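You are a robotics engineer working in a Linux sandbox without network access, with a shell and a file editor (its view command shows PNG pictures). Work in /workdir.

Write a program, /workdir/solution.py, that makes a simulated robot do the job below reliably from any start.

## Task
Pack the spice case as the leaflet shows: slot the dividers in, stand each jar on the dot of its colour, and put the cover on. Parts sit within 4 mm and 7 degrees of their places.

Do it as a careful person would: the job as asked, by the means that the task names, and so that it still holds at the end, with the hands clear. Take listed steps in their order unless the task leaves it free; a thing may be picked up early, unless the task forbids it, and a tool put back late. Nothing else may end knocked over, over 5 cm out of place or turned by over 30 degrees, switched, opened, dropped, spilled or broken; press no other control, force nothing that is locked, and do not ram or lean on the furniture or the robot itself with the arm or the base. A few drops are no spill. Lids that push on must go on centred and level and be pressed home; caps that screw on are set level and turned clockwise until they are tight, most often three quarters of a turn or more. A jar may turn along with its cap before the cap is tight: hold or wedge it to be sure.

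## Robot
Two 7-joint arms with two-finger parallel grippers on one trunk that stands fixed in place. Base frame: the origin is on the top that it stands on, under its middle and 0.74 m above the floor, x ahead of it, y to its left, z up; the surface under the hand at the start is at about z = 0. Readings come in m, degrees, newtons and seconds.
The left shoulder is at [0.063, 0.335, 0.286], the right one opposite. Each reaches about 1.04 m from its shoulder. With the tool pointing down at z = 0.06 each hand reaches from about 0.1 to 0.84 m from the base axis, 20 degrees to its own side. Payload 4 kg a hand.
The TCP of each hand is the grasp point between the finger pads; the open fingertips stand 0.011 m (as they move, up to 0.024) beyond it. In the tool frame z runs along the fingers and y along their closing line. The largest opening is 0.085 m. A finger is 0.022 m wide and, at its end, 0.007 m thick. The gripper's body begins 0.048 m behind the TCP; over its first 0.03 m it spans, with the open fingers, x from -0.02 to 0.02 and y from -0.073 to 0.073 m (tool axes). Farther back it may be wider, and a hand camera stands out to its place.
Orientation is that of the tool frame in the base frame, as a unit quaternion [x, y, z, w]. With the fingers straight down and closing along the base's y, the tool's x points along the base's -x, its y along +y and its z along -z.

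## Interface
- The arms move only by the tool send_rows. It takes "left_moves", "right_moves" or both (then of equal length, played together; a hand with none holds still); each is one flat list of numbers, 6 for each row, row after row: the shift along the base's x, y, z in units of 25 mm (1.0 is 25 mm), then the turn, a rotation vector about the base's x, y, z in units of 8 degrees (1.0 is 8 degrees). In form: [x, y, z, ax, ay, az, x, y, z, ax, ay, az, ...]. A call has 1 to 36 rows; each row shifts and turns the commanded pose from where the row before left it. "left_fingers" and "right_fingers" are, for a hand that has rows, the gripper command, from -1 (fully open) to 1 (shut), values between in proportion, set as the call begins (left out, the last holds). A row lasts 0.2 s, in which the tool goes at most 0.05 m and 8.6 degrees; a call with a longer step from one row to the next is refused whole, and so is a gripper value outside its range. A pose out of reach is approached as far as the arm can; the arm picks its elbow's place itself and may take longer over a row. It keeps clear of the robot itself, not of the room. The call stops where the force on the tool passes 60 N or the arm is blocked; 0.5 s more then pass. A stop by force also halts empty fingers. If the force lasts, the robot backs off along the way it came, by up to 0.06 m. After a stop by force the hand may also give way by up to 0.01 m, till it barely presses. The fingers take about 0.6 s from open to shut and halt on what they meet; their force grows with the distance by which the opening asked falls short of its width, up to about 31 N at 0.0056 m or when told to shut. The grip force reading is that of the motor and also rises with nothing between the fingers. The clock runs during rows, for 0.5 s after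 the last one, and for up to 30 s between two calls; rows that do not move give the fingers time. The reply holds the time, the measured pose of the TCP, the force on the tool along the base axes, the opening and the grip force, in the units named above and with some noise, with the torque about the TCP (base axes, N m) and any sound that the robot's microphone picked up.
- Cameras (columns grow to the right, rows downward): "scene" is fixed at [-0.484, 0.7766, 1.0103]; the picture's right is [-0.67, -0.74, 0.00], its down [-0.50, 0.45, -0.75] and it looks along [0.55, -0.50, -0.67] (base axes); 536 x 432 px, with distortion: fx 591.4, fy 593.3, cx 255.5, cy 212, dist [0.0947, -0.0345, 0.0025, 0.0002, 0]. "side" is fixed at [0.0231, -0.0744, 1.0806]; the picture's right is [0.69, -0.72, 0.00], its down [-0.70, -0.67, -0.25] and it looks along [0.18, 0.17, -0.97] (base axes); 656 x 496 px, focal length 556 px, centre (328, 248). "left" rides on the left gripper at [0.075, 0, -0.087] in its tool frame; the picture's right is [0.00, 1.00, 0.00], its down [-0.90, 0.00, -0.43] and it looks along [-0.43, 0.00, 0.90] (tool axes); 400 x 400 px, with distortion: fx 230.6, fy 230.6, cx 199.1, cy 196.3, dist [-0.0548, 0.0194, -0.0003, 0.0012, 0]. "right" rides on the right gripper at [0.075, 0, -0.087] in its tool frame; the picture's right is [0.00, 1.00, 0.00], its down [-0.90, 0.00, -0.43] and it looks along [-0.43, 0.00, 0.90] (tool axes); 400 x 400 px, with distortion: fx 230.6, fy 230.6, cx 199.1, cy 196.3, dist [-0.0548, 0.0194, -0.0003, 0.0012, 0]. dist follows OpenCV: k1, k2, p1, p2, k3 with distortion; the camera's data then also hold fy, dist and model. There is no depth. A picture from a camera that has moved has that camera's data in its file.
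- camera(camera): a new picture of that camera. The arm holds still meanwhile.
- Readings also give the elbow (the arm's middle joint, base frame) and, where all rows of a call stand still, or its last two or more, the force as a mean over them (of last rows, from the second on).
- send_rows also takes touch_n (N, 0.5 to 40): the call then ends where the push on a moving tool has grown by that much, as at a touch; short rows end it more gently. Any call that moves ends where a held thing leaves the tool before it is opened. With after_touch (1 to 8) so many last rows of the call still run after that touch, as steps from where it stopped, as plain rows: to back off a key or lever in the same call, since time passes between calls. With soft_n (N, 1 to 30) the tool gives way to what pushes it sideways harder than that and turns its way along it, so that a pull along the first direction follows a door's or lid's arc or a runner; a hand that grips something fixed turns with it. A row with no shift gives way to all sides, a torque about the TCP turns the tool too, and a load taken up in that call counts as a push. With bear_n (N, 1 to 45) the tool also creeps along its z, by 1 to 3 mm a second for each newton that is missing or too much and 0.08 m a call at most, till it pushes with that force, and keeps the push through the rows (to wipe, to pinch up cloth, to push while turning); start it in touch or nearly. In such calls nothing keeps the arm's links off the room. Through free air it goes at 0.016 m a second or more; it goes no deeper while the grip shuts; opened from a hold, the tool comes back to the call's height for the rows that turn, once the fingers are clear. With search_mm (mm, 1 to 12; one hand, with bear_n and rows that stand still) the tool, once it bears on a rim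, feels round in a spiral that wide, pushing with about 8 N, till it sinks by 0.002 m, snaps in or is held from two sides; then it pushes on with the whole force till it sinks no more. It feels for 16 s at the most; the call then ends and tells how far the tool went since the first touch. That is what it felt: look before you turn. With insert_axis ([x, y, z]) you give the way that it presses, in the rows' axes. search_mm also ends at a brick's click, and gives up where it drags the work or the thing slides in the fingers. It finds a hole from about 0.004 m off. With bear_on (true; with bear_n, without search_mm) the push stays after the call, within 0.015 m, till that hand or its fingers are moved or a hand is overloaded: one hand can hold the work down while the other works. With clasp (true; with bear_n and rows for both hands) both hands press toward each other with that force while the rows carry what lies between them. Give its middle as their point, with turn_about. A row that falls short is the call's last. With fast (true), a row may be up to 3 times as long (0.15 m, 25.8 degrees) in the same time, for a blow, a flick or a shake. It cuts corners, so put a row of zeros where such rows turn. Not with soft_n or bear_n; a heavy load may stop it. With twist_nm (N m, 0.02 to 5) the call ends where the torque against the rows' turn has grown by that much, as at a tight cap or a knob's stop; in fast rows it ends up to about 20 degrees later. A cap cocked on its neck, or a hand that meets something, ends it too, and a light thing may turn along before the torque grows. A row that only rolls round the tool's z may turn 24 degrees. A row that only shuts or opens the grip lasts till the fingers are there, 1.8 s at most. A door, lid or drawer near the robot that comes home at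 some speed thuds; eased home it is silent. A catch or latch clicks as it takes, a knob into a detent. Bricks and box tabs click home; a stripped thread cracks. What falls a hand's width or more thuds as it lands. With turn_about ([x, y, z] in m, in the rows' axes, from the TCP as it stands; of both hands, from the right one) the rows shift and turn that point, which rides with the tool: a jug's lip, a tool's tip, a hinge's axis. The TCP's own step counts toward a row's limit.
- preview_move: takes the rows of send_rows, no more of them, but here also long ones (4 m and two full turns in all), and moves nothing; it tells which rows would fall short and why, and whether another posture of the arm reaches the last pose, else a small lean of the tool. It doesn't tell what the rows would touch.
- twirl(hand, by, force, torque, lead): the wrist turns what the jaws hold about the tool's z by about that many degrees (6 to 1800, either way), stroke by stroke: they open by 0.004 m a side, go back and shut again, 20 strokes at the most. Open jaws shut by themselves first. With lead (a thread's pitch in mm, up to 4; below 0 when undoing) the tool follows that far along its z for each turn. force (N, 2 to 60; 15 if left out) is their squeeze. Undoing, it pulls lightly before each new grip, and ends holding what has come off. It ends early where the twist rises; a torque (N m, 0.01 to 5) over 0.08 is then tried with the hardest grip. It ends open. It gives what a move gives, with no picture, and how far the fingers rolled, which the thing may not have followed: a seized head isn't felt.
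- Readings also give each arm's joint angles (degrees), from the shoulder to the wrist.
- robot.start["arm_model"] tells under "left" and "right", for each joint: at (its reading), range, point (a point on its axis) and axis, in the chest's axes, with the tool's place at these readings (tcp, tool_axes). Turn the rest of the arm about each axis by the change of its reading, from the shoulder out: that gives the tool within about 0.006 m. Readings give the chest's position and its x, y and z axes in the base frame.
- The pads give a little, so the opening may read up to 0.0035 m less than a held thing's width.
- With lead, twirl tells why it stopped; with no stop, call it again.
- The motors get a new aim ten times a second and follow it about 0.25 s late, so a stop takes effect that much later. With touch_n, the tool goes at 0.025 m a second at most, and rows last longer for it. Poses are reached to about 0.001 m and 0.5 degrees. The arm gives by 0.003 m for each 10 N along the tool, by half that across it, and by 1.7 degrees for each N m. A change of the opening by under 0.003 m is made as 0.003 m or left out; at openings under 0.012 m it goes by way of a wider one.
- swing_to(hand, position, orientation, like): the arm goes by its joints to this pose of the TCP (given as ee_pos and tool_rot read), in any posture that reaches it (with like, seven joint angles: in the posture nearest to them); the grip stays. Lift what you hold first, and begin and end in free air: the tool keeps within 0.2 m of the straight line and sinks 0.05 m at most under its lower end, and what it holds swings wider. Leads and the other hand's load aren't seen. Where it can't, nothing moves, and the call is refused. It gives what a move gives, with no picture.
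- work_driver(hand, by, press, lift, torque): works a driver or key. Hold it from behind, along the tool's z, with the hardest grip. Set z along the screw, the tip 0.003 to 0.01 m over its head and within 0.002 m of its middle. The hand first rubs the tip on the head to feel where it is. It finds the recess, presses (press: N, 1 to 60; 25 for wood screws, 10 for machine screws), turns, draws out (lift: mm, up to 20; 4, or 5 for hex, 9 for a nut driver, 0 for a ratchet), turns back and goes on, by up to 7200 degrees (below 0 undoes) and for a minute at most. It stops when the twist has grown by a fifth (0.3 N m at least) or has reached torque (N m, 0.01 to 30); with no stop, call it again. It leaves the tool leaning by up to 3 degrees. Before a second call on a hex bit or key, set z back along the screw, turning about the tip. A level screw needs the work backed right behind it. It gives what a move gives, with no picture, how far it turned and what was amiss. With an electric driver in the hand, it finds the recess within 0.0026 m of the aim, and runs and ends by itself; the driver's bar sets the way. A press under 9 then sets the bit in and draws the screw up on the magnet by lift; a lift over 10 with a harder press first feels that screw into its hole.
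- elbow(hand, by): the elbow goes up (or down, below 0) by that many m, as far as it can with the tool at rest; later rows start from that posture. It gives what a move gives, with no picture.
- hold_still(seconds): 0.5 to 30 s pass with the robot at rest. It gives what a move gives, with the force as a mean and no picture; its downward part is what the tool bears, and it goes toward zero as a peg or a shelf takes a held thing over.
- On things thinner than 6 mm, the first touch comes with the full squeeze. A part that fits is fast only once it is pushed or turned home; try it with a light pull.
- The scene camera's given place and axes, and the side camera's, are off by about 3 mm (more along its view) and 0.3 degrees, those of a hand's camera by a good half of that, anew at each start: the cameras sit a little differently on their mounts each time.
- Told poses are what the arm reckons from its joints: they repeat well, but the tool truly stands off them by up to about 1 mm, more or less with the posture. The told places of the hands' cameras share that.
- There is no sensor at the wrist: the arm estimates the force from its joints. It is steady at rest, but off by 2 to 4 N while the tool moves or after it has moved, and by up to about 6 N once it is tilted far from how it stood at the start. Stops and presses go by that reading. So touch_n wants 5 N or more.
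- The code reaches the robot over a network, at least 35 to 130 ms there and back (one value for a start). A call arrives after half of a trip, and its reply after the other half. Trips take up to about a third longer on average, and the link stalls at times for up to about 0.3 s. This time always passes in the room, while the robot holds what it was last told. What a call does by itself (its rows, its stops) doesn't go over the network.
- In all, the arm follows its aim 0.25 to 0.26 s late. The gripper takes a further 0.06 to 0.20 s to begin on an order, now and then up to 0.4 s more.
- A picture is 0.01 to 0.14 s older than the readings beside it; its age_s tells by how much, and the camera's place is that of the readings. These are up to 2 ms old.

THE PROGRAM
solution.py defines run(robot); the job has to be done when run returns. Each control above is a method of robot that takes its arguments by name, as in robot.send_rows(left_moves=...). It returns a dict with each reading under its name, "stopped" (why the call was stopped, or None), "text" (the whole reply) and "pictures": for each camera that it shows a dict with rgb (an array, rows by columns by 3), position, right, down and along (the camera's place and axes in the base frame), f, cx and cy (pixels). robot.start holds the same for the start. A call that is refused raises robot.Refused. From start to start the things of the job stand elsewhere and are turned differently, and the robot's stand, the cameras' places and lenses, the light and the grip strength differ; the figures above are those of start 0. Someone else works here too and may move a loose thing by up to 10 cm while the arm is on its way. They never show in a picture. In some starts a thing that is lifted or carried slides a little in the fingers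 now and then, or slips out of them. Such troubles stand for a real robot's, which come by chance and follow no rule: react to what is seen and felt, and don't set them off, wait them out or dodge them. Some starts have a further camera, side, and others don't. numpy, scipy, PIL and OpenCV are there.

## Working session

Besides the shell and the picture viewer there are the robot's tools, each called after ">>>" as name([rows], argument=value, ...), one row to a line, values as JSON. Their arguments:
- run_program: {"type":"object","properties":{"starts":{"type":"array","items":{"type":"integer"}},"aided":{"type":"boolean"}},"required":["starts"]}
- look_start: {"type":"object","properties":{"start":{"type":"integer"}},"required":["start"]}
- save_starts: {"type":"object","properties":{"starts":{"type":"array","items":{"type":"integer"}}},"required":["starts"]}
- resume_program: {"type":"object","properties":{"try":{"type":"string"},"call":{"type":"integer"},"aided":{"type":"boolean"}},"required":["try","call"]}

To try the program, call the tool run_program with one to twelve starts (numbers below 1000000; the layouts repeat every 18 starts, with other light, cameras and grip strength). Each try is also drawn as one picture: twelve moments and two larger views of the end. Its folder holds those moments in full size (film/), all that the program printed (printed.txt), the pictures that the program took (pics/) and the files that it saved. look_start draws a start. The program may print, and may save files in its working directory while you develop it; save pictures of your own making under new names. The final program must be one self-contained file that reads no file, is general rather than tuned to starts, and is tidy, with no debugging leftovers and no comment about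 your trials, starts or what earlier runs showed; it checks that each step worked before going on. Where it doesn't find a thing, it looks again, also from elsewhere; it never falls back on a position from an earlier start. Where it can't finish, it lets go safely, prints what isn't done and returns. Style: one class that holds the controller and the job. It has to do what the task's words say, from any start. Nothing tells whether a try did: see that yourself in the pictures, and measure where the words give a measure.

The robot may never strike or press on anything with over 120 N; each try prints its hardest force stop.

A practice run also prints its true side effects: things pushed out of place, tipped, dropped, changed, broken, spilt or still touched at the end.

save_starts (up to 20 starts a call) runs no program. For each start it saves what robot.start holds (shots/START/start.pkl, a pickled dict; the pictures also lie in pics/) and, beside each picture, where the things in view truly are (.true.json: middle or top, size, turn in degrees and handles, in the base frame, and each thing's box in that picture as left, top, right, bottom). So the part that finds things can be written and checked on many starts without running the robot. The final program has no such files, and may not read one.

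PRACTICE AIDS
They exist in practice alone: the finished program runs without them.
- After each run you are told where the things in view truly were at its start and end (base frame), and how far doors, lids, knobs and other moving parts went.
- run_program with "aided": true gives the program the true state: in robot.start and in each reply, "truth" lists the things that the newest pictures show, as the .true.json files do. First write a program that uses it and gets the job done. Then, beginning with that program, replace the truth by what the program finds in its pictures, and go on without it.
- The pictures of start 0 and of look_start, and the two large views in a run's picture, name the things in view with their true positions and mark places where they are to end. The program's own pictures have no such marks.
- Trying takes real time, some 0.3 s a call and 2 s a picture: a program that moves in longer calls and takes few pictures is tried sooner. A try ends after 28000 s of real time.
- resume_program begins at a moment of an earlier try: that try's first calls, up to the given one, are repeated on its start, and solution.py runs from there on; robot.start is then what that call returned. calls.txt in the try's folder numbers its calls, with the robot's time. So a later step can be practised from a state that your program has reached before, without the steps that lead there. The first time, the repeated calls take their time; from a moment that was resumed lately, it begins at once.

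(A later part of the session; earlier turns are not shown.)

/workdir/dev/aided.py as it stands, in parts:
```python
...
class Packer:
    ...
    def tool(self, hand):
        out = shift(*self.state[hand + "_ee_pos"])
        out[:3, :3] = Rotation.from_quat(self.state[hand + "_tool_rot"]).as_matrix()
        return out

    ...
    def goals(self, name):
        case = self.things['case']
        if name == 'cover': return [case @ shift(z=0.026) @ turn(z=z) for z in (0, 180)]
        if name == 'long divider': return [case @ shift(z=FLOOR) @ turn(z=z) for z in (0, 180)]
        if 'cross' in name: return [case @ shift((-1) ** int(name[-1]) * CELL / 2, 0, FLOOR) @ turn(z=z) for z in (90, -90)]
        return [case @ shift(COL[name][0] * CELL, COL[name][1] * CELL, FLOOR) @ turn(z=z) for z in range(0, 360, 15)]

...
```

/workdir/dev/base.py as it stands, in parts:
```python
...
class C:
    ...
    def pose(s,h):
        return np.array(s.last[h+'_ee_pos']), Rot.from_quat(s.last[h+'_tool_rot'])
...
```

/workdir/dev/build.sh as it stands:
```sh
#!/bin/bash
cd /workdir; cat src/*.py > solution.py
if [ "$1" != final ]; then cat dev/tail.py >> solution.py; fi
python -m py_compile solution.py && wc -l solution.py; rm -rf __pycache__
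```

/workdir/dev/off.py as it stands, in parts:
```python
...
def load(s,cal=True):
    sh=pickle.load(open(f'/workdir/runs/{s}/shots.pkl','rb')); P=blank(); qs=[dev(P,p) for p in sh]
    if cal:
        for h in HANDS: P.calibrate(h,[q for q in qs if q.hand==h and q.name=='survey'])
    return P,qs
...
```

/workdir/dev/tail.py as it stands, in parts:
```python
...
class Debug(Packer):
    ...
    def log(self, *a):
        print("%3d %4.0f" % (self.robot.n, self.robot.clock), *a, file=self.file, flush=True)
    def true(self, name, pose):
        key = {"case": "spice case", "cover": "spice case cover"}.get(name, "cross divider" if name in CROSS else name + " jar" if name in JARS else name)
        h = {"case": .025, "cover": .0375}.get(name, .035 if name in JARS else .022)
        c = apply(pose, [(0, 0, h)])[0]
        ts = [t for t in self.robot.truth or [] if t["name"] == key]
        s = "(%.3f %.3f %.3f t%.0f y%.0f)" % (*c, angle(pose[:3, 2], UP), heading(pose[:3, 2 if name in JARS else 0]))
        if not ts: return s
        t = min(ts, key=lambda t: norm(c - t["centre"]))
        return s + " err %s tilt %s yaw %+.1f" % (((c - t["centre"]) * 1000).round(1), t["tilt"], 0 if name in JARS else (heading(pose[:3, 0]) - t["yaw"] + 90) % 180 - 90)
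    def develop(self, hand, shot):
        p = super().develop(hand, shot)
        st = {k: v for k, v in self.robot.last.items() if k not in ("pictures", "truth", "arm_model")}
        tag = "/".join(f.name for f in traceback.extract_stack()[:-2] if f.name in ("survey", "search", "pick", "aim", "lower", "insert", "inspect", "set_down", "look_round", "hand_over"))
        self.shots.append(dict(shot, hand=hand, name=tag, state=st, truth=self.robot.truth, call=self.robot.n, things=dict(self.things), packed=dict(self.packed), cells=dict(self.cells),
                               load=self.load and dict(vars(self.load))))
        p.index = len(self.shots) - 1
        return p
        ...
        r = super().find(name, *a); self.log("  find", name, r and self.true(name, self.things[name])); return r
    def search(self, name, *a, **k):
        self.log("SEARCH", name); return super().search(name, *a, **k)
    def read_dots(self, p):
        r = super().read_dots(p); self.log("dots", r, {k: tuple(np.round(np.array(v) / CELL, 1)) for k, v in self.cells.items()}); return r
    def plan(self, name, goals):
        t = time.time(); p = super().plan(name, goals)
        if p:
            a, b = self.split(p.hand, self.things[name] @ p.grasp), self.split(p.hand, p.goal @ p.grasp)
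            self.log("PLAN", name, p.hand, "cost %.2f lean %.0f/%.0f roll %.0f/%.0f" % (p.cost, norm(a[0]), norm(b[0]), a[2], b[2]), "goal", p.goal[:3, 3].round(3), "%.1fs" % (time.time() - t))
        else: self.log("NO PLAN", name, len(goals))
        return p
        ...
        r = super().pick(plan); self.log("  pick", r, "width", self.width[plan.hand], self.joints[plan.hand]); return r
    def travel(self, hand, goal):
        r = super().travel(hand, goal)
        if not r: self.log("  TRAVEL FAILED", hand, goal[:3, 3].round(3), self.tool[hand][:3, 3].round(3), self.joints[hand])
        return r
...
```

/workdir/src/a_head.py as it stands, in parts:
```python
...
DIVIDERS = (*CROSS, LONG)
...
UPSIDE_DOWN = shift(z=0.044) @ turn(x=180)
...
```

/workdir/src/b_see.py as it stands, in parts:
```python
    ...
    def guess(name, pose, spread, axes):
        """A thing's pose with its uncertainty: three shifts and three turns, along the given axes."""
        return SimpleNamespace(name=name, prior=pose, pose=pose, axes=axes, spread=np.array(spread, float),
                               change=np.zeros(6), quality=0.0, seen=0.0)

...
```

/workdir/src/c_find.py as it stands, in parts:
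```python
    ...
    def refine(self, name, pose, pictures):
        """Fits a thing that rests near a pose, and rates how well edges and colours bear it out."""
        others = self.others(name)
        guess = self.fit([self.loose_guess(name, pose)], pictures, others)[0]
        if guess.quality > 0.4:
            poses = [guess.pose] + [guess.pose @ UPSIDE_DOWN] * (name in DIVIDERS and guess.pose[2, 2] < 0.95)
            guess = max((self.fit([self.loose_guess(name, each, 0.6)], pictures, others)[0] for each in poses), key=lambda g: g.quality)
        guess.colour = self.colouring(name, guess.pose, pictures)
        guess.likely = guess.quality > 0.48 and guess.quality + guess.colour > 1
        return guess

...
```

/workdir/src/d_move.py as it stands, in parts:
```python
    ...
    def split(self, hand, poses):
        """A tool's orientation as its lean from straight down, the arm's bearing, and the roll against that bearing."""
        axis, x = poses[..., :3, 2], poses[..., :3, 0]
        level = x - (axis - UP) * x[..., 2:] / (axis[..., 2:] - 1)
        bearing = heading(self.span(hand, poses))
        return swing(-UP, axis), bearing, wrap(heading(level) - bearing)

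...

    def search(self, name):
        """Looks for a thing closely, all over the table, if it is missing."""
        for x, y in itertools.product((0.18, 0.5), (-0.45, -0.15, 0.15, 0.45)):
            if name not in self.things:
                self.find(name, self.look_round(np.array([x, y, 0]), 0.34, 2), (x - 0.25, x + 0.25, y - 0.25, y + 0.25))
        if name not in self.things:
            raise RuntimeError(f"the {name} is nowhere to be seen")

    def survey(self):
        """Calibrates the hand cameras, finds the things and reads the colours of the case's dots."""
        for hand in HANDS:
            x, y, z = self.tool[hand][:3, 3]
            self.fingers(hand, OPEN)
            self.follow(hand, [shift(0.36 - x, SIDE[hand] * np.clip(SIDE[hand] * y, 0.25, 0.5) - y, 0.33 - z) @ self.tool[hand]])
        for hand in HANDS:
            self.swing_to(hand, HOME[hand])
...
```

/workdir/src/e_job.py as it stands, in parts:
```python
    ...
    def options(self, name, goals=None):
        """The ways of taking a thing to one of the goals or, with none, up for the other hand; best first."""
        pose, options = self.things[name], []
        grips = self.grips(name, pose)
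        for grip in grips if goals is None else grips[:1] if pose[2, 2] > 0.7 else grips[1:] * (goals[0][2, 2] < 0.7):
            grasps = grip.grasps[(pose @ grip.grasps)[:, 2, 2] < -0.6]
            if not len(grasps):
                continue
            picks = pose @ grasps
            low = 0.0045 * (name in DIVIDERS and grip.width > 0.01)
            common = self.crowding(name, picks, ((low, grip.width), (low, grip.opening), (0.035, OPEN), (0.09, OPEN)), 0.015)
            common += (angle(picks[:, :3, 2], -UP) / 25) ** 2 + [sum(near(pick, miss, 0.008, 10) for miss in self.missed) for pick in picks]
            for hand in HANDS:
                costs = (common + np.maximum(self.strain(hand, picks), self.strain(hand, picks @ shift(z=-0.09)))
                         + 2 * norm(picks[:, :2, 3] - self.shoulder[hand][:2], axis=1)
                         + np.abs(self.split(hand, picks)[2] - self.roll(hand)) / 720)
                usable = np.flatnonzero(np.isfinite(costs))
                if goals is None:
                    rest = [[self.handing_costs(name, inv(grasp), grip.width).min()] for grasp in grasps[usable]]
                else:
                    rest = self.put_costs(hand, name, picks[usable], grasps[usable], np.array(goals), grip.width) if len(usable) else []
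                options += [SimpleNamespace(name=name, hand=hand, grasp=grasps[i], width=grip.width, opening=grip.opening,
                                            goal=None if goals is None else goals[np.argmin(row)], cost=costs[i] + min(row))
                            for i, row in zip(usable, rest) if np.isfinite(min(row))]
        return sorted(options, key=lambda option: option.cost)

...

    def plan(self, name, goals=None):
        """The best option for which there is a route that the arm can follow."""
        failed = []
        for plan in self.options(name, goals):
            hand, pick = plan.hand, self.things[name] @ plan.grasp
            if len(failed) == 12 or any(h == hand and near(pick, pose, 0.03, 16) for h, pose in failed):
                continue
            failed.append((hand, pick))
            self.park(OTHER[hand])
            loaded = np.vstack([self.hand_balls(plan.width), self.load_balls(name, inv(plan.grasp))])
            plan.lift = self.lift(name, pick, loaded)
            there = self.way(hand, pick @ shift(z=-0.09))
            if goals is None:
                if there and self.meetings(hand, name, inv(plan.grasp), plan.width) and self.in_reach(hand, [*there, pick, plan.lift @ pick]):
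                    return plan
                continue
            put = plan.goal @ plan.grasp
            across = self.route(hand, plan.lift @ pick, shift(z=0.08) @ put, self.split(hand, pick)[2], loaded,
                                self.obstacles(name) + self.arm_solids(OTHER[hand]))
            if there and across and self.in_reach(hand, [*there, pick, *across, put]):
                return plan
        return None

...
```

```bash
cd /workdir; python - <<'E'
p='src/c_find.py'; s=open(p).read()
s=s.replace("poses = [guess.pose] + [guess.pose @ UPSIDE_DOWN] * (name in DIVIDERS and guess.pose[2, 2] < 0.95)","poses = [guess.pose, guess.pose @ UPSIDE_DOWN] if name in DIVIDERS and guess.pose[2, 2] < 0.95 else [guess.pose]")
open(p,'w').write(s)
p='src/e_job.py'; s=open(p).read()
s=s.replace("grips[1:] * (goals[0][2, 2] < 0.7):","grips[1:] if goals[0][2, 2] < 0.7 else ():")
open(p,'w').write(s)
E
cat > dev/both.sh <<'E'
#!/bin/bash
# usage: both.sh script args... : splits args over two processes
cd /workdir/dev; s=$1; shift; a=(); b=(); i=0
for x in "$@"; do if (( i++ % 2 )); then b+=("$x"); else a+=("$x"); fi; done
OMP_NUM_THREADS=1 python $s "${a[@]}" > /tmp/a.txt 2>&1 &
if (( ${#b[@]} )); then OMP_NUM_THREADS=1 python $s "${b[@]}" > /tmp/b.txt 2>&1; else : > /tmp/b.txt; fi; wait; cat /tmp/a.txt /tmp/b.txt
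E
chmod +x dev/both.sh; PLAN=1 dev/both.sh t14.py 006_start0 007_start{19,20,22,24,27,28} 008_start{36,37,42,46,49,52}
```

```text
006_start0
   lea 3 q82 c74|cas 3 q69 c65|cov 3 q90 c90|rac 3 q62 c83|lon 1 q78 c85|fir 2 q74 c90|sec 1 q69 c85|min 3 q66 c78|pap 3 q62 c85|tur 3 q59 c76|sum 3 q66 c81|pep 3 q64 c78|sal 3 q69 c78| 12s True
007_start20
   BAD mint      [-0.4 -0.2 -3.4] tilt 15 -0.3 yaw +0.0 q 0.66 c 0.72 n 373
   lea 3 q80 c73|cas 3 q72 c72|cov 3 q83 c93|rac 3 q67 c76|lon 1 q71 c80|fir 2 q70 c90|sec 1 q70 c88|min 3 q66 c72|pap 3 q65 c85|tur 3 q66 c93|sum 3 q70 c84|pep 3 q66 c81|sal 3 q69 c79| 11s True
007_start24
   lea 3 q84 c78|cas 3 q71 c71|cov 3 q84 c90|rac 3 q60 c82|lon 1 q72 c84|fir 2 q70 c86|sec 1 q66 c89|min 3 q66 c62|pap 3 q66 c82|tur 3 q68 c91|sum 3 q70 c82|pep 3 q63 c75|sal 3 q73 c78| 11s True
    second cross divider True right cost 3.05 lean 12 roll 19 from [0.24 0.37 0.01] [0.01 0.   1.  ] lift [0.   0.   0.05] 0.1s
    mint False right cost 1.13 lean 10 roll -125 from [ 0.28 -0.1   0.03] [-0.17  0.99 -0.01] lift [0.   0.   0.05] 3.7s
       offer [ 0.3 -0.1  0.2] [-0.26  0.72 -0.64] -92.0 take [-0.11 -0.68 -0.72] 125.0 lean 0.0
       offer [0.3 0.  0.2] [-0.26  0.72 -0.64] -109.0 take [-0.11 -0.68 -0.72] 108.0 lean 0.0
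007_start28
   lea 3 q88 c80|cas 3 q75 c74|cov 3 q86 c93|rac 3 q64 c71|lon 1 q72 c75|fir 2 q69 c90|sec 1 q68 c88|min 3 q69 c81|pap 3 q63 c86|tur 3 q63 c91|sum 3 q71 c82|pep 3 q69 c72|sal 3 q72 c75| 12s True
008_start37
   BAD sumac     [ 5.1 -0.4  6.8] tilt 90 +0.8 yaw +0.0 q 0.69 c 0.68 n 145
   lea 3 q90 c69|cas 3 q77 c72|cov 3 q80 c94|rac 3 q65 c79|lon 1 q77 c87|fir 2 q73 c88|sec 1 q70 c89|min 3 q66 c83|pap 3 q68 c86|tur 3 q60 c76|sum 3 q69 c68|pep 3 q69 c85|sal 3 q75 c77| 13s True
    sumac False right cost 1.47 lean 17 roll -134 from [ 0.19 -0.45  0.03] [-1.   -0.09 -0.01] lift [0.   0.   0.05] 3.6s
       offer [ 0.4 -0.1  0.2] [ 0.26  0.72 -0.64] 67.0 take [-0.13 -0.7  -0.7 ] -119.0 lean 12.0
       offer [0.4 0.  0.2] [-0.26  0.72 -0.64] 95.0 take [ 0.35 -0.62 -0.7 ] -78.0 lean 12.0
008_start46
   lea 3 q84 c81|cas 3 q72 c76|cov 3 q85 c94|rac 3 q63 c74|lon 1 q66 c82|fir 2 q68 c89|sec 1 q66 c90|min 3 q66 c83|pap 3 q66 c88|tur 3 q58 c94|sum 3 q68 c80|pep 3 q65 c78|sal 3 q70 c74| 13s True
008_start52
   lea 3 q90 c63|cas 3 q70 c62|cov 3 q84 c94|rac 3 q65 c74|lon 1 q70 c81|fir 2 q70 c85|sec 1 q65 c86|min 3 q61 c65|pap 3 q67 c70|tur 3 q60 c87|sum 16 q68 c60|pep 3 q61 c72|sal 3 q70 c77| 15s True
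    paprika True left cost 0.86 lean 1 roll 101 from [ 0.09  0.02 -0.  ] [-0.01  0.01  1.  ] lift [0.03 0.   0.05] 0.8s
    mint False right cost 4.15 lean 25 roll -135 from [ 0.18 -0.4   0.02] [-1.    0.01  0.01] lift [0.   0.   0.05] 2.4s
       offer [ 0.4 -0.1  0.2] [-0.    0.77 -0.64] 90.0 take [ 0.17 -0.73 -0.66] -112.0 lean 12.0
       offer [ 0.3 -0.1  0.2] [-0.49  0.59 -0.64] 122.0 take [ 0.6  -0.45 -0.66] -13.0 lean 12.0
007_start19
   BAD sumac     [ 3.8 -0.7  5. ] tilt 90 +0.3 yaw +0.0 q 0.65 c 0.68 n 142
   lea 3 q89 c75|cas 3 q74 c70|cov 3 q77 c94|rac 3 q64 c83|lon 1 q64 c75|fir 2 q70 c88|sec 1 q68 c87|min 3 q66 c84|pap 3 q64 c85|tur 32 q56 c79|sum 3 q65 c68|pep 3 q67 c84|sal 3 q75 c76| 19s True
    sumac False right cost 1.47 lean 18 roll -135 from [ 0.19 -0.45  0.03] [-1.   -0.08 -0.01] lift [0.   0.   0.05] 3.1s
       offer [ 0.3 -0.1  0.2] [-0.49  0.59 -0.64] 122.0 take [ 0.54 -0.46 -0.7 ] 1.0 lean 12.0
       offer [ 0.4 -0.1  0.2] [-0.49  0.59 -0.64] 124.0 take [ 0.54 -0.46 -0.7 ] -19.0 lean 12.0
007_start22
   BAD sumac     [ 2.2  2.3 -1.3] tilt 0 +3.9 yaw +0.0 q 0.68 c 0.81 n 107
   lea 3 q91 c65|cas 3 q76 c70|cov 3 q82 c93|rac 3 q64 c77|lon 1 q73 c79|fir 2 q71 c83|sec 1 q66 c86|min 3 q70 c75|pap 3 q68 c87|tur 3 q67 c93|sum 3 q68 c81|pep 3 q69 c78|sal 3 q71 c70| 11s True
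007_start27
   lea 16 q81 c58|cas 3 q71 c76|cov 3 q85 c94|rac 3 q64 c78|lon 1 q66 c77|fir 2 q72 c87|sec 1 q63 c85|min 3 q71 c76|pap 3 q64 c86|tur 3 q59 c82|sum 4 q68 c73|pep 3 q69 c80|sal 3 q73 c71| 11s True
    sumac False right cost 1.33 lean 18 roll -137 from [ 0.19 -0.48  0.03] [-1.   0.1 -0. ] lift [0.   0.   0.05] 2.8s
       offer [ 0.3 -0.1  0.2] [-0.49  0.59 -0.64] 122.0 take [ 0.5  -0.48 -0.72] 11.0 lean 12.0
       offer [ 0.4 -0.1  0.2] [ 0.26  0.72 -0.64] 67.0 take [-0.17 -0.67 -0.72] -105.0 lean 12.0
008_start36
   lea 3 q86 c84|cas 3 q70 c67|cov 3 q84 c93|rac 3 q61 c82|lon 1 q69 c85|fir 2 q68 c91|sec 1 q68 c89|min 3 q67 c77|pap 3 q68 c88|tur 3 q64 c74|sum 3 q71 c81|pep 3 q69 c76|sal 3 q74 c78| 14s True
008_start42
   lea 3 q82 c72|cas 3 q68 c64|cov 3 q84 c91|rac 3 q64 c75|lon 1 q76 c86|fir 2 q71 c86|sec 1 q70 c83|min 3 q62 c65|pap 3 q64 c81|tur 3 q66 c86|sum 3 q69 c83|pep 3 q59 c75|sal 3 q71 c78| 13s True
    first cross divider True right cost 3.05 lean 12 roll 19 from [0.24 0.37 0.01] [0.01 0.   1.  ] lift [0.   0.   0.05] 0.1s
    mint False right cost 1.10 lean 10 roll -125 from [ 0.28 -0.1   0.02] [-0.17  0.99 -0.01] lift [0.   0.   0.05] 3.8s
       offer [ 0.4 -0.1  0.2] [-0.26  0.72 -0.64] -92.0 take [-0.11 -0.68 -0.72] 118.0 lean 0.0
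       offer [ 0.3 -0.1  0.2] [-0.26  0.72 -0.64] -52.0 take [ 0.53 -0.45 -0.72] 8.0 lean 0.0
008_start49
   BAD pepper    [-3.2  0.5  6.5] tilt 0 +2.5 yaw +0.0 q 0.61 c 0.71 n 115
   lea 16 q81 c55|cas 16 q64 c59|cov 3 q80 c93|rac 11 q58 c62|lon 1 q66 c71|fir 2 q64 c86|sec 1 q60 c89|min 3 q60 c72|pap 3 q61 c88|tur 3 q59 c81|sum 3 q63 c83|pep 3 q61 c71|sal 3 q65 c74| 16s True
```

```bash
cd /workdir; python - <<'E'
p='dev/tail.py'; s=open(p).read()
s=s.replace('''("survey", "search", "pick", "aim", "lower", "insert", "inspect", "set_down", "look_round", "hand_over"))''','''("survey", "search", "review", "take", "aim", "lower", "insert", "inspect", "set_down", "look_round", "hand_over"))''')
s=s.replace('''"/".join(f.name for f in traceback.extract_stack()[:-2] if''','''"/".join(dict.fromkeys(f.name for f in traceback.extract_stack()[:-1] if''').replace('''"look_round", "hand_over"))''','''"look_round", "hand_over")))''')
s=s.replace('''    def search(self, name, *a, **k):
        self.log("SEARCH", name); return super().search(name, *a, **k)
''','''    def search(self, name):
        if name not in self.things: self.log("SEARCH", name)
        return super().search(name)
    def review(self, place, lost=None):
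        self.log("REVIEW", lost, place.round(3)); super().review(place, lost)
        for t in self.robot.truth or []:
            if lost and lost.split()[-2:][0] in t["name"] or lost == "cover" and "cover" in t["name"]: self.log("  truth", t["name"], t["centre"], t["tilt"], t["yaw"])
    def hand_over(self):
        self.log("HANDOVER", self.load.name); r = super().hand_over(); self.log("  handover", r); return r
    def set_down(self, goal):
        self.log("SETDOWN", self.load.name); super().set_down(goal)
    def gripping(self):
        if self.load and self.width[self.load.hand] < 0.5 * self.load.width: self.log("SLIPPED", self.load.name, self.tool[self.load.hand][:3, 3].round(3))
        return super().gripping()
''')
a=s.index("    def plan("); b=s.index("    def travel(")
s=s[:a]+'''    def plan(self, name, goals=None):
        t = time.time(); p = super().plan(name, goals)
        if p:
            a = self.split(p.hand, self.things[name] @ p.grasp); b = self.split(p.hand, p.goal @ p.grasp) if goals is not None else a
            self.log("PLAN", name, p.hand, "cost %.2f lean %.0f/%.0f roll %.0f/%.0f w %.3f" % (p.cost, norm(a[0]), norm(b[0]), a[2], b[2], p.width), "goal", goals is not None and p.goal[:3, 3].round(3), "%.1fs" % (time.time() - t))
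        else: self.log("NO PLAN", name, goals is not None and len(goals))
        return p
    def take(self, plan):
        r = super().take(plan); self.log("  take", r, "width", self.width[plan.hand], self.joints[plan.hand]); return r
'''+s[b:]
s=s.replace('''        key = {"case": "spice case", "cover": "spice case cover"}''','''        key = {"case": "spice case", "cover": "spice case cover", "rack": "divider board"}''')
s=s.replace('''h = {"case": .025, "cover": .0375}''','''h = {"case": .025, "cover": .0375, "rack": .0125}''')
open(p,'w').write(s)
E
dev/build.sh; cat > dev/sum.sh <<'E'
#!/bin/bash
# summary of noteworthy log lines
cd /workdir
for d in "$@"; do echo "=== $d: $(tail -1 runs/$d/printed.txt | cut -c1-150)"; grep -E "NO PLAN|REVIEW|SEARCH|FAILED|REFUSED|SOUND|END|take False|HANDOVER|handover|SETDOWN|SLIPPED|Error|  truth|stop:" runs/$d/log.txt | grep -v "touch 7$" | sed -e "s/\['long divider.*'cover'\]/ALL/" -e 's/the force on the tool changed by as much as was asked.*touch/touch/' | cut -c1-130 | head -${N:-14}; done
E
chmod +x dev/sum.sh
```

```text
1528 solution.py
```

>>> run_program(starts=[46,52,55,60,63,56,57,58], aided=true)

```text
start 46: the program ran to its end; ended at 531 s after 343 calls; force stops 0; side effects: none; picture: runs/011_start46/film.png
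truly, at the start (base frame, m): spice case middle [0.297, -0.005, 0.025], turned 165.0 degrees; long divider middle [0.308, 0.311, 0.031], turned -94.0 degrees; cross divider middle [0.243, 0.384, 0.031], turned -94.0 degrees; cross divider middle [0.233, 0.248, 0.031], turned -94.0 degrees; turmeric jar middle [0.375, -0.437, 0.035], turned -77.0 degrees; paprika jar middle [0.239, -0.453, 0.035], turned -48.0 degrees; mint jar middle [0.444, 0.091, 0.035], turned -2.0 degrees; salt jar middle [0.124, -0.053, 0.035], turned -47.0 degrees; pepper jar middle [0.091, 0.094, 0.035], turned 156.0 degrees; sumac jar middle [0.258, -0.195, 0.044], turned 151.0 degrees; spice case cover middle [0.411, 0.303, 0.047], turned -94.0 degrees; divider board middle [0.343, 0.308, 0.013], turned -94.0 degrees; spice case leaflet middle [0.605, 0.02, 0.133], turned -90.0 degrees; jar board middle [0.329, -0.26, 0.005], turned -90.0 degrees; teal t-shirt middle [0.364, 0.604, 0.04], its own corners (two of the hem, then the upper outer ends) [[0.424, 0.63, 0.005], [0.373, 0.583, 0.005], [0.257, 0.616, 0.005], [0.339, 0.644, 0.005]], the middle of its top edge [0.348, 0.623, 0.083], 17% lying open; clothes basket middle [0.345, 0.592, 0.045], turned -90.0 degrees
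truly, at the end (base frame, m): spice case middle [0.297, -0.006, 0.025], turned 165.0 degrees; long divider middle [0.297, -0.006, 0.026], turned 165.0 degrees; cross divider middle [0.325, -0.014, 0.026], turned -105.0 degrees; cross divider middle [0.27, 0.001, 0.026], turned -106.0 degrees; turmeric jar middle [0.344, -0.05, 0.039], turned -17.0 degrees; paprika jar middle [0.289, -0.034, 0.039], turned 41.0 degrees; mint jar middle [0.234, -0.019, 0.039], turned -31.0 degrees; salt jar middle [0.359, 0.007, 0.039], turned -62.0 degrees; pepper jar middle [0.304, 0.022, 0.039], turned 170.0 degrees; sumac jar middle [0.249, 0.036, 0.039], turned -180.0 degrees; spice case cover middle [0.297, -0.007, 0.065], turned 165.0 degrees; teal t-shirt middle [0.364, 0.604, 0.04], its own corners (two of the hem, then the upper outer ends) [[0.424, 0.63, 0.005], [0.373, 0.583, 0.005], [0.257, 0.616, 0.005], [0.339, 0.644, 0.005]], the middle of its top edge [0.348, 0.623, 0.083], 17% lying open; clothes basket middle [0.345, 0.592, 0.045], turned -90.0 degrees; divider board middle [0.343, 0.308, 0.013], turned -94.0 degrees; jar board middle [0.329, -0.26, 0.005], turned -90.0 degrees
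The case is packed.

start 52: the program ran to its end; ended at 834 s after 469 calls; force stops 0; side effects: none; picture: runs/011_start52/film.png
truly, at the start (base frame, m): spice case middle [0.341, -0.085, 0.025], turned -86.0 degrees; long divider middle [0.301, 0.26, 0.031], turned -85.0 degrees; cross divider middle [0.226, 0.322, 0.031], turned -85.0 degrees; cross divider middle [0.237, 0.187, 0.031], turned -85.0 degrees; turmeric jar middle [0.206, -0.483, 0.044], turned -23.0 degrees; paprika jar middle [0.09, 0.025, 0.035], turned -14.0 degrees; mint jar middle [0.142, -0.396, 0.025], turned 88.0 degrees; salt jar middle [0.459, -0.277, 0.044], turned -91.0 degrees; pepper jar middle [0.443, -0.366, 0.044], turned -174.0 degrees; sumac jar middle [0.015, -0.095, 0.035], turned 153.0 degrees; spice case cover middle [0.454, 0.305, 0.047], turned -77.0 degrees; spice case leaflet middle [0.605, -0.03, 0.133], turned -90.0 degrees; jar board middle [0.337, -0.364, 0.005], turned -90.0 degrees; divider board middle [0.336, 0.263, 0.013], turned -85.0 degrees
truly, at the end (base frame, m): spice case middle [0.341, -0.085, 0.025], turned -86.0 degrees; long divider middle [0.341, -0.085, 0.026], turned -86.0 degrees; cross divider middle [0.34, -0.056, 0.026], turned -176.0 degrees; cross divider middle [0.343, -0.114, 0.026], turned -176.0 degrees; turmeric jar middle [0.366, -0.027, 0.039], turned 71.0 degrees; paprika jar middle [0.369, -0.084, 0.039], turned 5.0 degrees; mint jar middle [0.373, -0.141, 0.039], turned -7.0 degrees; salt jar middle [0.308, -0.03, 0.039], turned -57.0 degrees; pepper jar middle [0.312, -0.087, 0.039], turned -126.0 degrees; sumac jar middle [0.316, -0.144, 0.039], turned 97.0 degrees; spice case cover middle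 [0.34, -0.086, 0.065], turned -86.0 degrees; teal t-shirt middle [0.364, 0.554, 0.04], its own corners (two of the hem, then the upper outer ends) [[0.424, 0.58, 0.005], [0.373, 0.533, 0.005], [0.257, 0.566, 0.005], [0.339, 0.594, 0.005]], the middle of its top edge [0.348, 0.573, 0.083], 17% lying open; clothes basket middle [0.345, 0.542, 0.045], turned -90.0 degrees; jar board middle [0.337, -0.364, 0.005], turned -90.0 degrees; divider board middle [0.335, 0.263, 0.013], turned -85.0 degrees
The case is packed.

start 55: the program ran to its end; ended at 599 s after 368 calls; force stops 0; side effects: none; picture: runs/011_start55/film.png
truly, at the start (base frame, m): spice case middle [0.347, -0.073, 0.025], turned -119.0 degrees; long divider middle [0.306, 0.225, 0.031], turned -91.0 degrees; cross divider middle [0.238, 0.294, 0.031], turned -91.0 degrees; cross divider middle [0.235, 0.158, 0.031], turned -91.0 degrees; turmeric jar middle [0.139, -0.151, 0.035], turned 105.0 degrees; paprika jar middle [0.27, -0.314, 0.044], turned 51.0 degrees; mint jar middle [0.374, -0.571, 0.035], turned 136.0 degrees; salt jar middle [0.161, -0.518, 0.035], turned -169.0 degrees; pepper jar middle [0.345, -0.467, 0.044], turned -12.0 degrees; sumac jar middle [0.154, -0.448, 0.025], turned 96.0 degrees; spice case cover middle [0.454, 0.234, 0.047], turned -175.0 degrees; spice case leaflet middle [0.605, -0.08, 0.133], turned -90.0 degrees; divider board middle [0.341, 0.224, 0.013], turned -91.0 degrees
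truly, at the end (base frame, m): spice case middle [0.348, -0.072, 0.025], turned -119.0 degrees; long divider middle [0.349, -0.072, 0.026], turned -119.0 degrees; cross divider middle [0.335, -0.097, 0.026], turned 150.0 degrees; cross divider middle [0.362, -0.047, 0.026], turned -29.0 degrees; turmeric jar middle [0.402, -0.036, 0.039], turned 76.0 degrees; paprika jar middle [0.373, -0.087, 0.039], turned 97.0 degrees; mint jar middle [0.344, -0.135, 0.039], turned -148.0 degrees; salt jar middle [0.352, -0.008, 0.039], turned -64.0 degrees; pepper jar middle [0.324, -0.057, 0.039], turned 49.0 degrees; sumac jar middle [0.296, -0.107, 0.039], turned 50.0 degrees; spice case cover middle [0.349, -0.07, 0.065], turned 61.0 degrees; teal t-shirt middle [0.363, 0.504, 0.04], its own corners (two of the hem, then the upper outer ends) [[0.424, 0.53, 0.005], [0.373, 0.483, 0.005], [0.257, 0.516, 0.005], [0.339, 0.544, 0.005]], the middle of its top edge [0.348, 0.523, 0.083], 17% lying open; clothes basket middle [0.345, 0.492, 0.045], turned -90.0 degrees; jar board middle [0.345, -0.37, 0.005], turned -90.0 degrees; divider board middle [0.339, 0.224, 0.013], turned -91.0 degrees
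The case is packed.

start 60: the program ran to its end; ended at 268 s after 124 calls; force stops 0; side effects: none; picture: runs/011_start60/film.png
truly, at the start (base frame, m): spice case middle [0.378, 0.054, 0.025], turned -153.0 degrees; long divider middle [0.312, 0.305, 0.031], turned -88.0 degrees; cross divider middle [0.24, 0.37, 0.031], turned -88.0 degrees; cross divider middle [0.245, 0.234, 0.031], turned -88.0 degrees; turmeric jar middle [0.324, -0.408, 0.04], turned -75.0 degrees; paprika jar middle [0.386, -0.09, 0.039], turned -153.0 degrees; mint jar middle [0.274, -0.066, 0.025], turned 10.0 degrees; salt jar middle [0.437, -0.22, 0.044], turned -80.0 degrees; pepper jar middle [0.497, -0.292, 0.039], turned -47.0 degrees; sumac jar middle [0.199, -0.059, 0.035], turned -17.0 degrees; spice case cover middle [0.496, 0.359, 0.046], turned 154.0 degrees; spice case leaflet middle [0.605, 0.02, 0.133], turned -90.0 degrees; jar board middle [0.33, -0.254, 0.005], turned -86.0 degrees; divider board middle [0.347, 0.306, 0.013], turned -88.0 degrees
truly, at the end (base frame, m): spice case middle [0.378, 0.054, 0.025], turned -153.0 degrees; long divider middle [0.35, 0.131, 0.007], turned -153.0 degrees; cross divider middle [0.239, 0.37, 0.031], turned -88.0 degrees; cross divider middle [0.245, 0.234, 0.031], turned -88.0 degrees; turmeric jar middle [0.324, -0.408, 0.04], turned -75.0 degrees; paprika jar middle [0.386, -0.09, 0.039], turned -153.0 degrees; mint jar middle [0.132, 0.024, 0.025], turned 68.0 degrees; salt jar middle [0.437, -0.22, 0.044], turned -80.0 degrees; pepper jar middle [0.497, -0.292, 0.039], turned -47.0 degrees; sumac jar middle [0.199, -0.059, 0.035], turned -17.0 degrees; spice case cover middle [0.496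, 0.359, 0.046], turned 154.0 degrees; teal t-shirt middle [0.364, 0.604, 0.04], its own corners (two of the hem, then the upper outer ends) [[0.424, 0.63, 0.005], [0.373, 0.583, 0.005], [0.257, 0.616, 0.005], [0.339, 0.644, 0.005]], the middle of its top edge [0.348, 0.623, 0.083], 17% lying open; clothes basket middle [0.345, 0.592, 0.045], turned -90.0 degrees; divider board middle [0.347, 0.306, 0.013], turned -88.0 degrees; jar board middle [0.33, -0.254, 0.005], turned -86.0 degrees
Stopped: no hand can take the long divider. Not packed: long divider, first cross divider, second cross divider, mint, paprika, turmeric, sumac, pepper, salt, cover.

start 63: the program ran to its end; ended at 751 s after 443 calls; force stops 0; side effects: none; picture: runs/011_start63/film.png
truly, at the start (base frame, m): spice case middle [0.336, -0.085, 0.025], turned 27.0 degrees; long divider middle [0.31, 0.21, 0.031], turned -90.0 degrees; cross divider middle [0.24, 0.278, 0.031], turned -90.0 degrees; cross divider middle [0.24, 0.142, 0.031], turned -90.0 degrees; turmeric jar middle [0.217, -0.576, 0.035], turned -23.0 degrees; paprika jar middle [0.43, -0.32, 0.044], turned -24.0 degrees; mint jar middle [0.351, -0.27, 0.044], turned 123.0 degrees; salt jar middle [0.48, -0.524, 0.04], turned -20.0 degrees; pepper jar middle [0.039, -0.177, 0.035], turned 162.0 degrees; sumac jar middle [0.154, -0.475, 0.025], turned 84.0 degrees; spice case cover middle [0.428, 0.278, 0.047], turned -175.0 degrees; spice case leaflet middle [0.604, -0.056, 0.133], turned -89.0 degrees; jar board middle [0.345, -0.37, 0.005], turned -90.0 degrees; divider board middle [0.345, 0.21, 0.013], turned -90.0 degrees
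truly, at the end (base frame, m): spice case middle [0.336, -0.085, 0.025], turned 27.0 degrees; long divider middle [0.336, -0.085, 0.026], turned -153.0 degrees; cross divider middle [0.31, -0.099, 0.026], turned -63.0 degrees; cross divider middle [0.361, -0.072, 0.026], turned -63.0 degrees; turmeric jar middle [0.273, -0.086, 0.039], turned 79.0 degrees; paprika jar middle [0.323, -0.059, 0.039], turned 18.0 degrees; mint jar middle [0.374, -0.034, 0.039], turned 150.0 degrees; salt jar middle [0.299, -0.136, 0.039], turned 114.0 degrees; pepper jar middle [0.348, -0.11, 0.039], turned -156.0 degrees; sumac jar middle [0.399, -0.084, 0.039], turned 115.0 degrees; spice case cover middle [0.337, -0.086, 0.065], turned -153.0 degrees; teal t-shirt middle [0.364, 0.504, 0.04], its own corners (two of the hem, then the upper outer ends) [[0.424, 0.53, 0.005], [0.373, 0.483, 0.005], [0.257, 0.516, 0.005], [0.339, 0.544, 0.005]], the middle of its top edge [0.348, 0.523, 0.083], 17% lying open; clothes basket middle [0.345, 0.492, 0.045], turned -90.0 degrees; jar board middle [0.345, -0.37, 0.005], turned -90.0 degrees; divider board middle [0.344, 0.21, 0.013], turned -90.0 degrees
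The case is packed.

start 56: the program ran to its end; ended at 568 s after 348 calls; force stops 0; side effects: none; picture: runs/011_start56/film.png
truly, at the start (base frame, m): spice case middle [0.354, -0.023, 0.025], turned -32.0 degrees; long divider middle [0.289, 0.28, 0.031], turned -91.0 degrees; cross divider middle [0.221, 0.349, 0.031], turned -91.0 degrees; cross divider middle [0.218, 0.213, 0.031], turned -91.0 degrees; turmeric jar middle [0.269, -0.448, 0.044], turned -103.0 degrees; paprika jar middle [0.357, -0.217, 0.044], turned -63.0 degrees; mint jar middle [0.175, -0.21, 0.04], turned -104.0 degrees; salt jar middle [0.433, -0.434, 0.044], turned -38.0 degrees; pepper jar middle [0.21, -0.376, 0.044], turned -168.0 degrees; sumac jar middle [0.455, -0.197, 0.044], turned 81.0 degrees; spice case cover middle [0.411, 0.293, 0.047], turned 11.0 degrees; spice case leaflet middle [0.605, -0.03, 0.133], turned -90.0 degrees; jar board middle [0.343, -0.321, 0.005], turned -87.0 degrees; divider board middle [0.324, 0.279, 0.013], turned -91.0 degrees
truly, at the end (base frame, m): spice case middle [0.354, -0.023, 0.025], turned -32.0 degrees; long divider middle [0.354, -0.023, 0.026], turned -32.0 degrees; cross divider middle [0.378, -0.038, 0.026], turned -122.0 degrees; cross divider middle [0.33, -0.008, 0.026], turned -122.0 degrees; turmeric jar middle [0.32, 0.031, 0.039], turned -30.0 degrees; paprika jar middle [0.367, 0.001, 0.039], turned -34.0 degrees; mint jar middle [0.419, -0.03, 0.039], turned -121.0 degrees; salt jar middle [0.289, -0.017, 0.039], turned 35.0 degrees; pepper jar middle [0.338, -0.047, 0.039], turned -110.0 degrees; sumac jar middle [0.387, -0.076, 0.039], turned 79.0 degrees; spice case cover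 middle [0.354, -0.023, 0.065], turned -32.0 degrees; teal t-shirt middle [0.364, 0.554, 0.04], its own corners (two of the hem, then the upper outer ends) [[0.424, 0.58, 0.005], [0.373, 0.533, 0.005], [0.257, 0.566, 0.005], [0.339, 0.594, 0.005]], the middle of its top edge [0.348, 0.573, 0.083], 17% lying open; clothes basket middle [0.345, 0.542, 0.045], turned -90.0 degrees; jar board middle [0.343, -0.321, 0.005], turned -87.0 degrees; divider board middle [0.322, 0.279, 0.013], turned -91.0 degrees
The case is packed.

start 57: the program ran to its end; ended at 2657 s after 1507 calls; force stops 0; side effects: none; picture: runs/011_start57/film.png
truly, at the start (base frame, m): spice case middle [0.335, -0.084, 0.025], turned 166.0 degrees; long divider middle [0.31, 0.21, 0.031], turned -90.0 degrees; cross divider middle [0.24, 0.278, 0.031], turned -90.0 degrees; cross divider middle [0.24, 0.142, 0.031], turned -90.0 degrees; turmeric jar middle [0.291, -0.533, 0.04], turned -35.0 degrees; paprika jar middle [0.269, -0.26, 0.044], turned -86.0 degrees; mint jar middle [0.06, -0.15, 0.035], turned -23.0 degrees; salt jar middle [0.471, -0.452, 0.044], turned -102.0 degrees; pepper jar middle [0.34, -0.286, 0.044], turned 110.0 degrees; sumac jar middle [0.218, -0.382, 0.044], turned -143.0 degrees; spice case cover middle [0.462, 0.28, 0.047], turned 13.0 degrees; spice case leaflet middle [0.605, -0.08, 0.133], turned -90.0 degrees; jar board middle [0.341, -0.377, 0.005], turned -88.0 degrees; divider board middle [0.345, 0.21, 0.013], turned -90.0 degrees
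truly, at the end (base frame, m): spice case middle [0.336, -0.084, 0.025], turned 166.0 degrees; long divider middle [0.337, -0.084, 0.026], turned 166.0 degrees; cross divider middle [0.309, -0.077, 0.026], turned -103.0 degrees; cross divider middle [0.365, -0.091, 0.026], turned -103.0 degrees; turmeric jar middle [0.308, -0.539, 0.039], turned -23.0 degrees; paprika jar middle [0.33, -0.112, 0.039], turned -84.0 degrees; mint jar middle [0.274, -0.099, 0.039], turned -82.0 degrees; salt jar middle [0.473, -0.45, 0.044], turned -103.0 degrees; pepper jar middle [0.341, -0.284, 0.044], turned 111.0 degrees; sumac jar middle [0.22, -0.381, 0.044], turned -143.0 degrees; spice case cover middle [0.461, 0.28, 0.047], turned 13.0 degrees; teal t-shirt middle [0.364, 0.504, 0.04], its own corners (two of the hem, then the upper outer ends) [[0.424, 0.53, 0.005], [0.373, 0.483, 0.005], [0.257, 0.516, 0.005], [0.339, 0.544, 0.005]], the middle of its top edge [0.348, 0.523, 0.083], 17% lying open; clothes basket middle [0.345, 0.492, 0.045], turned -90.0 degrees; jar board middle [0.343, -0.375, 0.005], turned -88.0 degrees; divider board middle [0.344, 0.21, 0.013], turned -90.0 degrees
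solution.py:653: RuntimeWarning: divide by zero encountered in divide
  level = x - (axis - UP) * x[..., 2:] / (axis[..., 2:] - 1)
solution.py:653: RuntimeWarning: invalid value encountered in divide
  level = x - (axis - UP) * x[..., 2:] / (axis[..., 2:] - 1)
Stopped: the turmeric does not go into its place. Not packed: turmeric, sumac, pepper, salt, cover.

start 58: the program ran to its end; ended at 592 s after 351 calls; force stops 0; side effects: none; picture: runs/011_start58/film.png
truly, at the start (base frame, m): spice case middle [0.36, -0.1, 0.025], turned -95.0 degrees; long divider middle [0.308, 0.217, 0.031], turned -87.0 degrees; cross divider middle [0.235, 0.282, 0.031], turned -87.0 degrees; cross divider middle [0.241, 0.146, 0.031], turned -87.0 degrees; turmeric jar middle [0.298, -0.483, 0.044], turned 24.0 degrees; paprika jar middle [0.196, -0.401, 0.044], turned -11.0 degrees; mint jar middle [0.438, -0.564, 0.039], turned -135.0 degrees; salt jar middle [0.118, -0.176, 0.035], turned 131.0 degrees; pepper jar middle [0.342, -0.304, 0.044], turned 176.0 degrees; sumac jar middle [0.583, -0.376, 0.035], turned 48.0 degrees; spice case cover middle [0.487, 0.263, 0.046], turned 4.0 degrees; spice case leaflet middle [0.605, -0.08, 0.133], turned -90.0 degrees; jar board middle [0.332, -0.389, 0.005], turned -97.0 degrees; divider board middle [0.343, 0.219, 0.013], turned -87.0 degrees
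truly, at the end (base frame, m): spice case middle [0.36, -0.099, 0.025], turned -95.0 degrees; long divider middle [0.36, -0.099, 0.026], turned -95.0 degrees; cross divider middle [0.357, -0.128, 0.026], turned 175.0 degrees; cross divider middle [0.362, -0.071, 0.026], turned -5.0 degrees; turmeric jar middle [0.393, -0.044, 0.039], turned 93.0 degrees; paprika jar middle [0.388, -0.101, 0.039], turned 29.0 degrees; mint jar middle [0.383, -0.16, 0.039], turned -65.0 degrees; salt jar middle [0.337, -0.04, 0.039], turned 111.0 degrees; pepper jar middle [0.33, -0.096, 0.039], turned -145.0 degrees; sumac jar middle [0.326, -0.154, 0.039], turned 87.0 degrees; spice case cover middle [0.36, -0.099, 0.065], turned -96.0 degrees; teal t-shirt middle [0.364, 0.504, 0.04], its own corners (two of the hem, then the upper outer ends) [[0.424, 0.53, 0.005], [0.373, 0.483, 0.005], [0.257, 0.516, 0.005], [0.339, 0.544, 0.005]], the middle of its top edge [0.348, 0.523, 0.083], 17% lying open; clothes basket middle [0.345, 0.492, 0.045], turned -90.0 degrees; jar board middle [0.332, -0.389, 0.005], turned -97.0 degrees; divider board middle [0.342, 0.219, 0.013], turned -87.0 degrees
The case is packed.
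```

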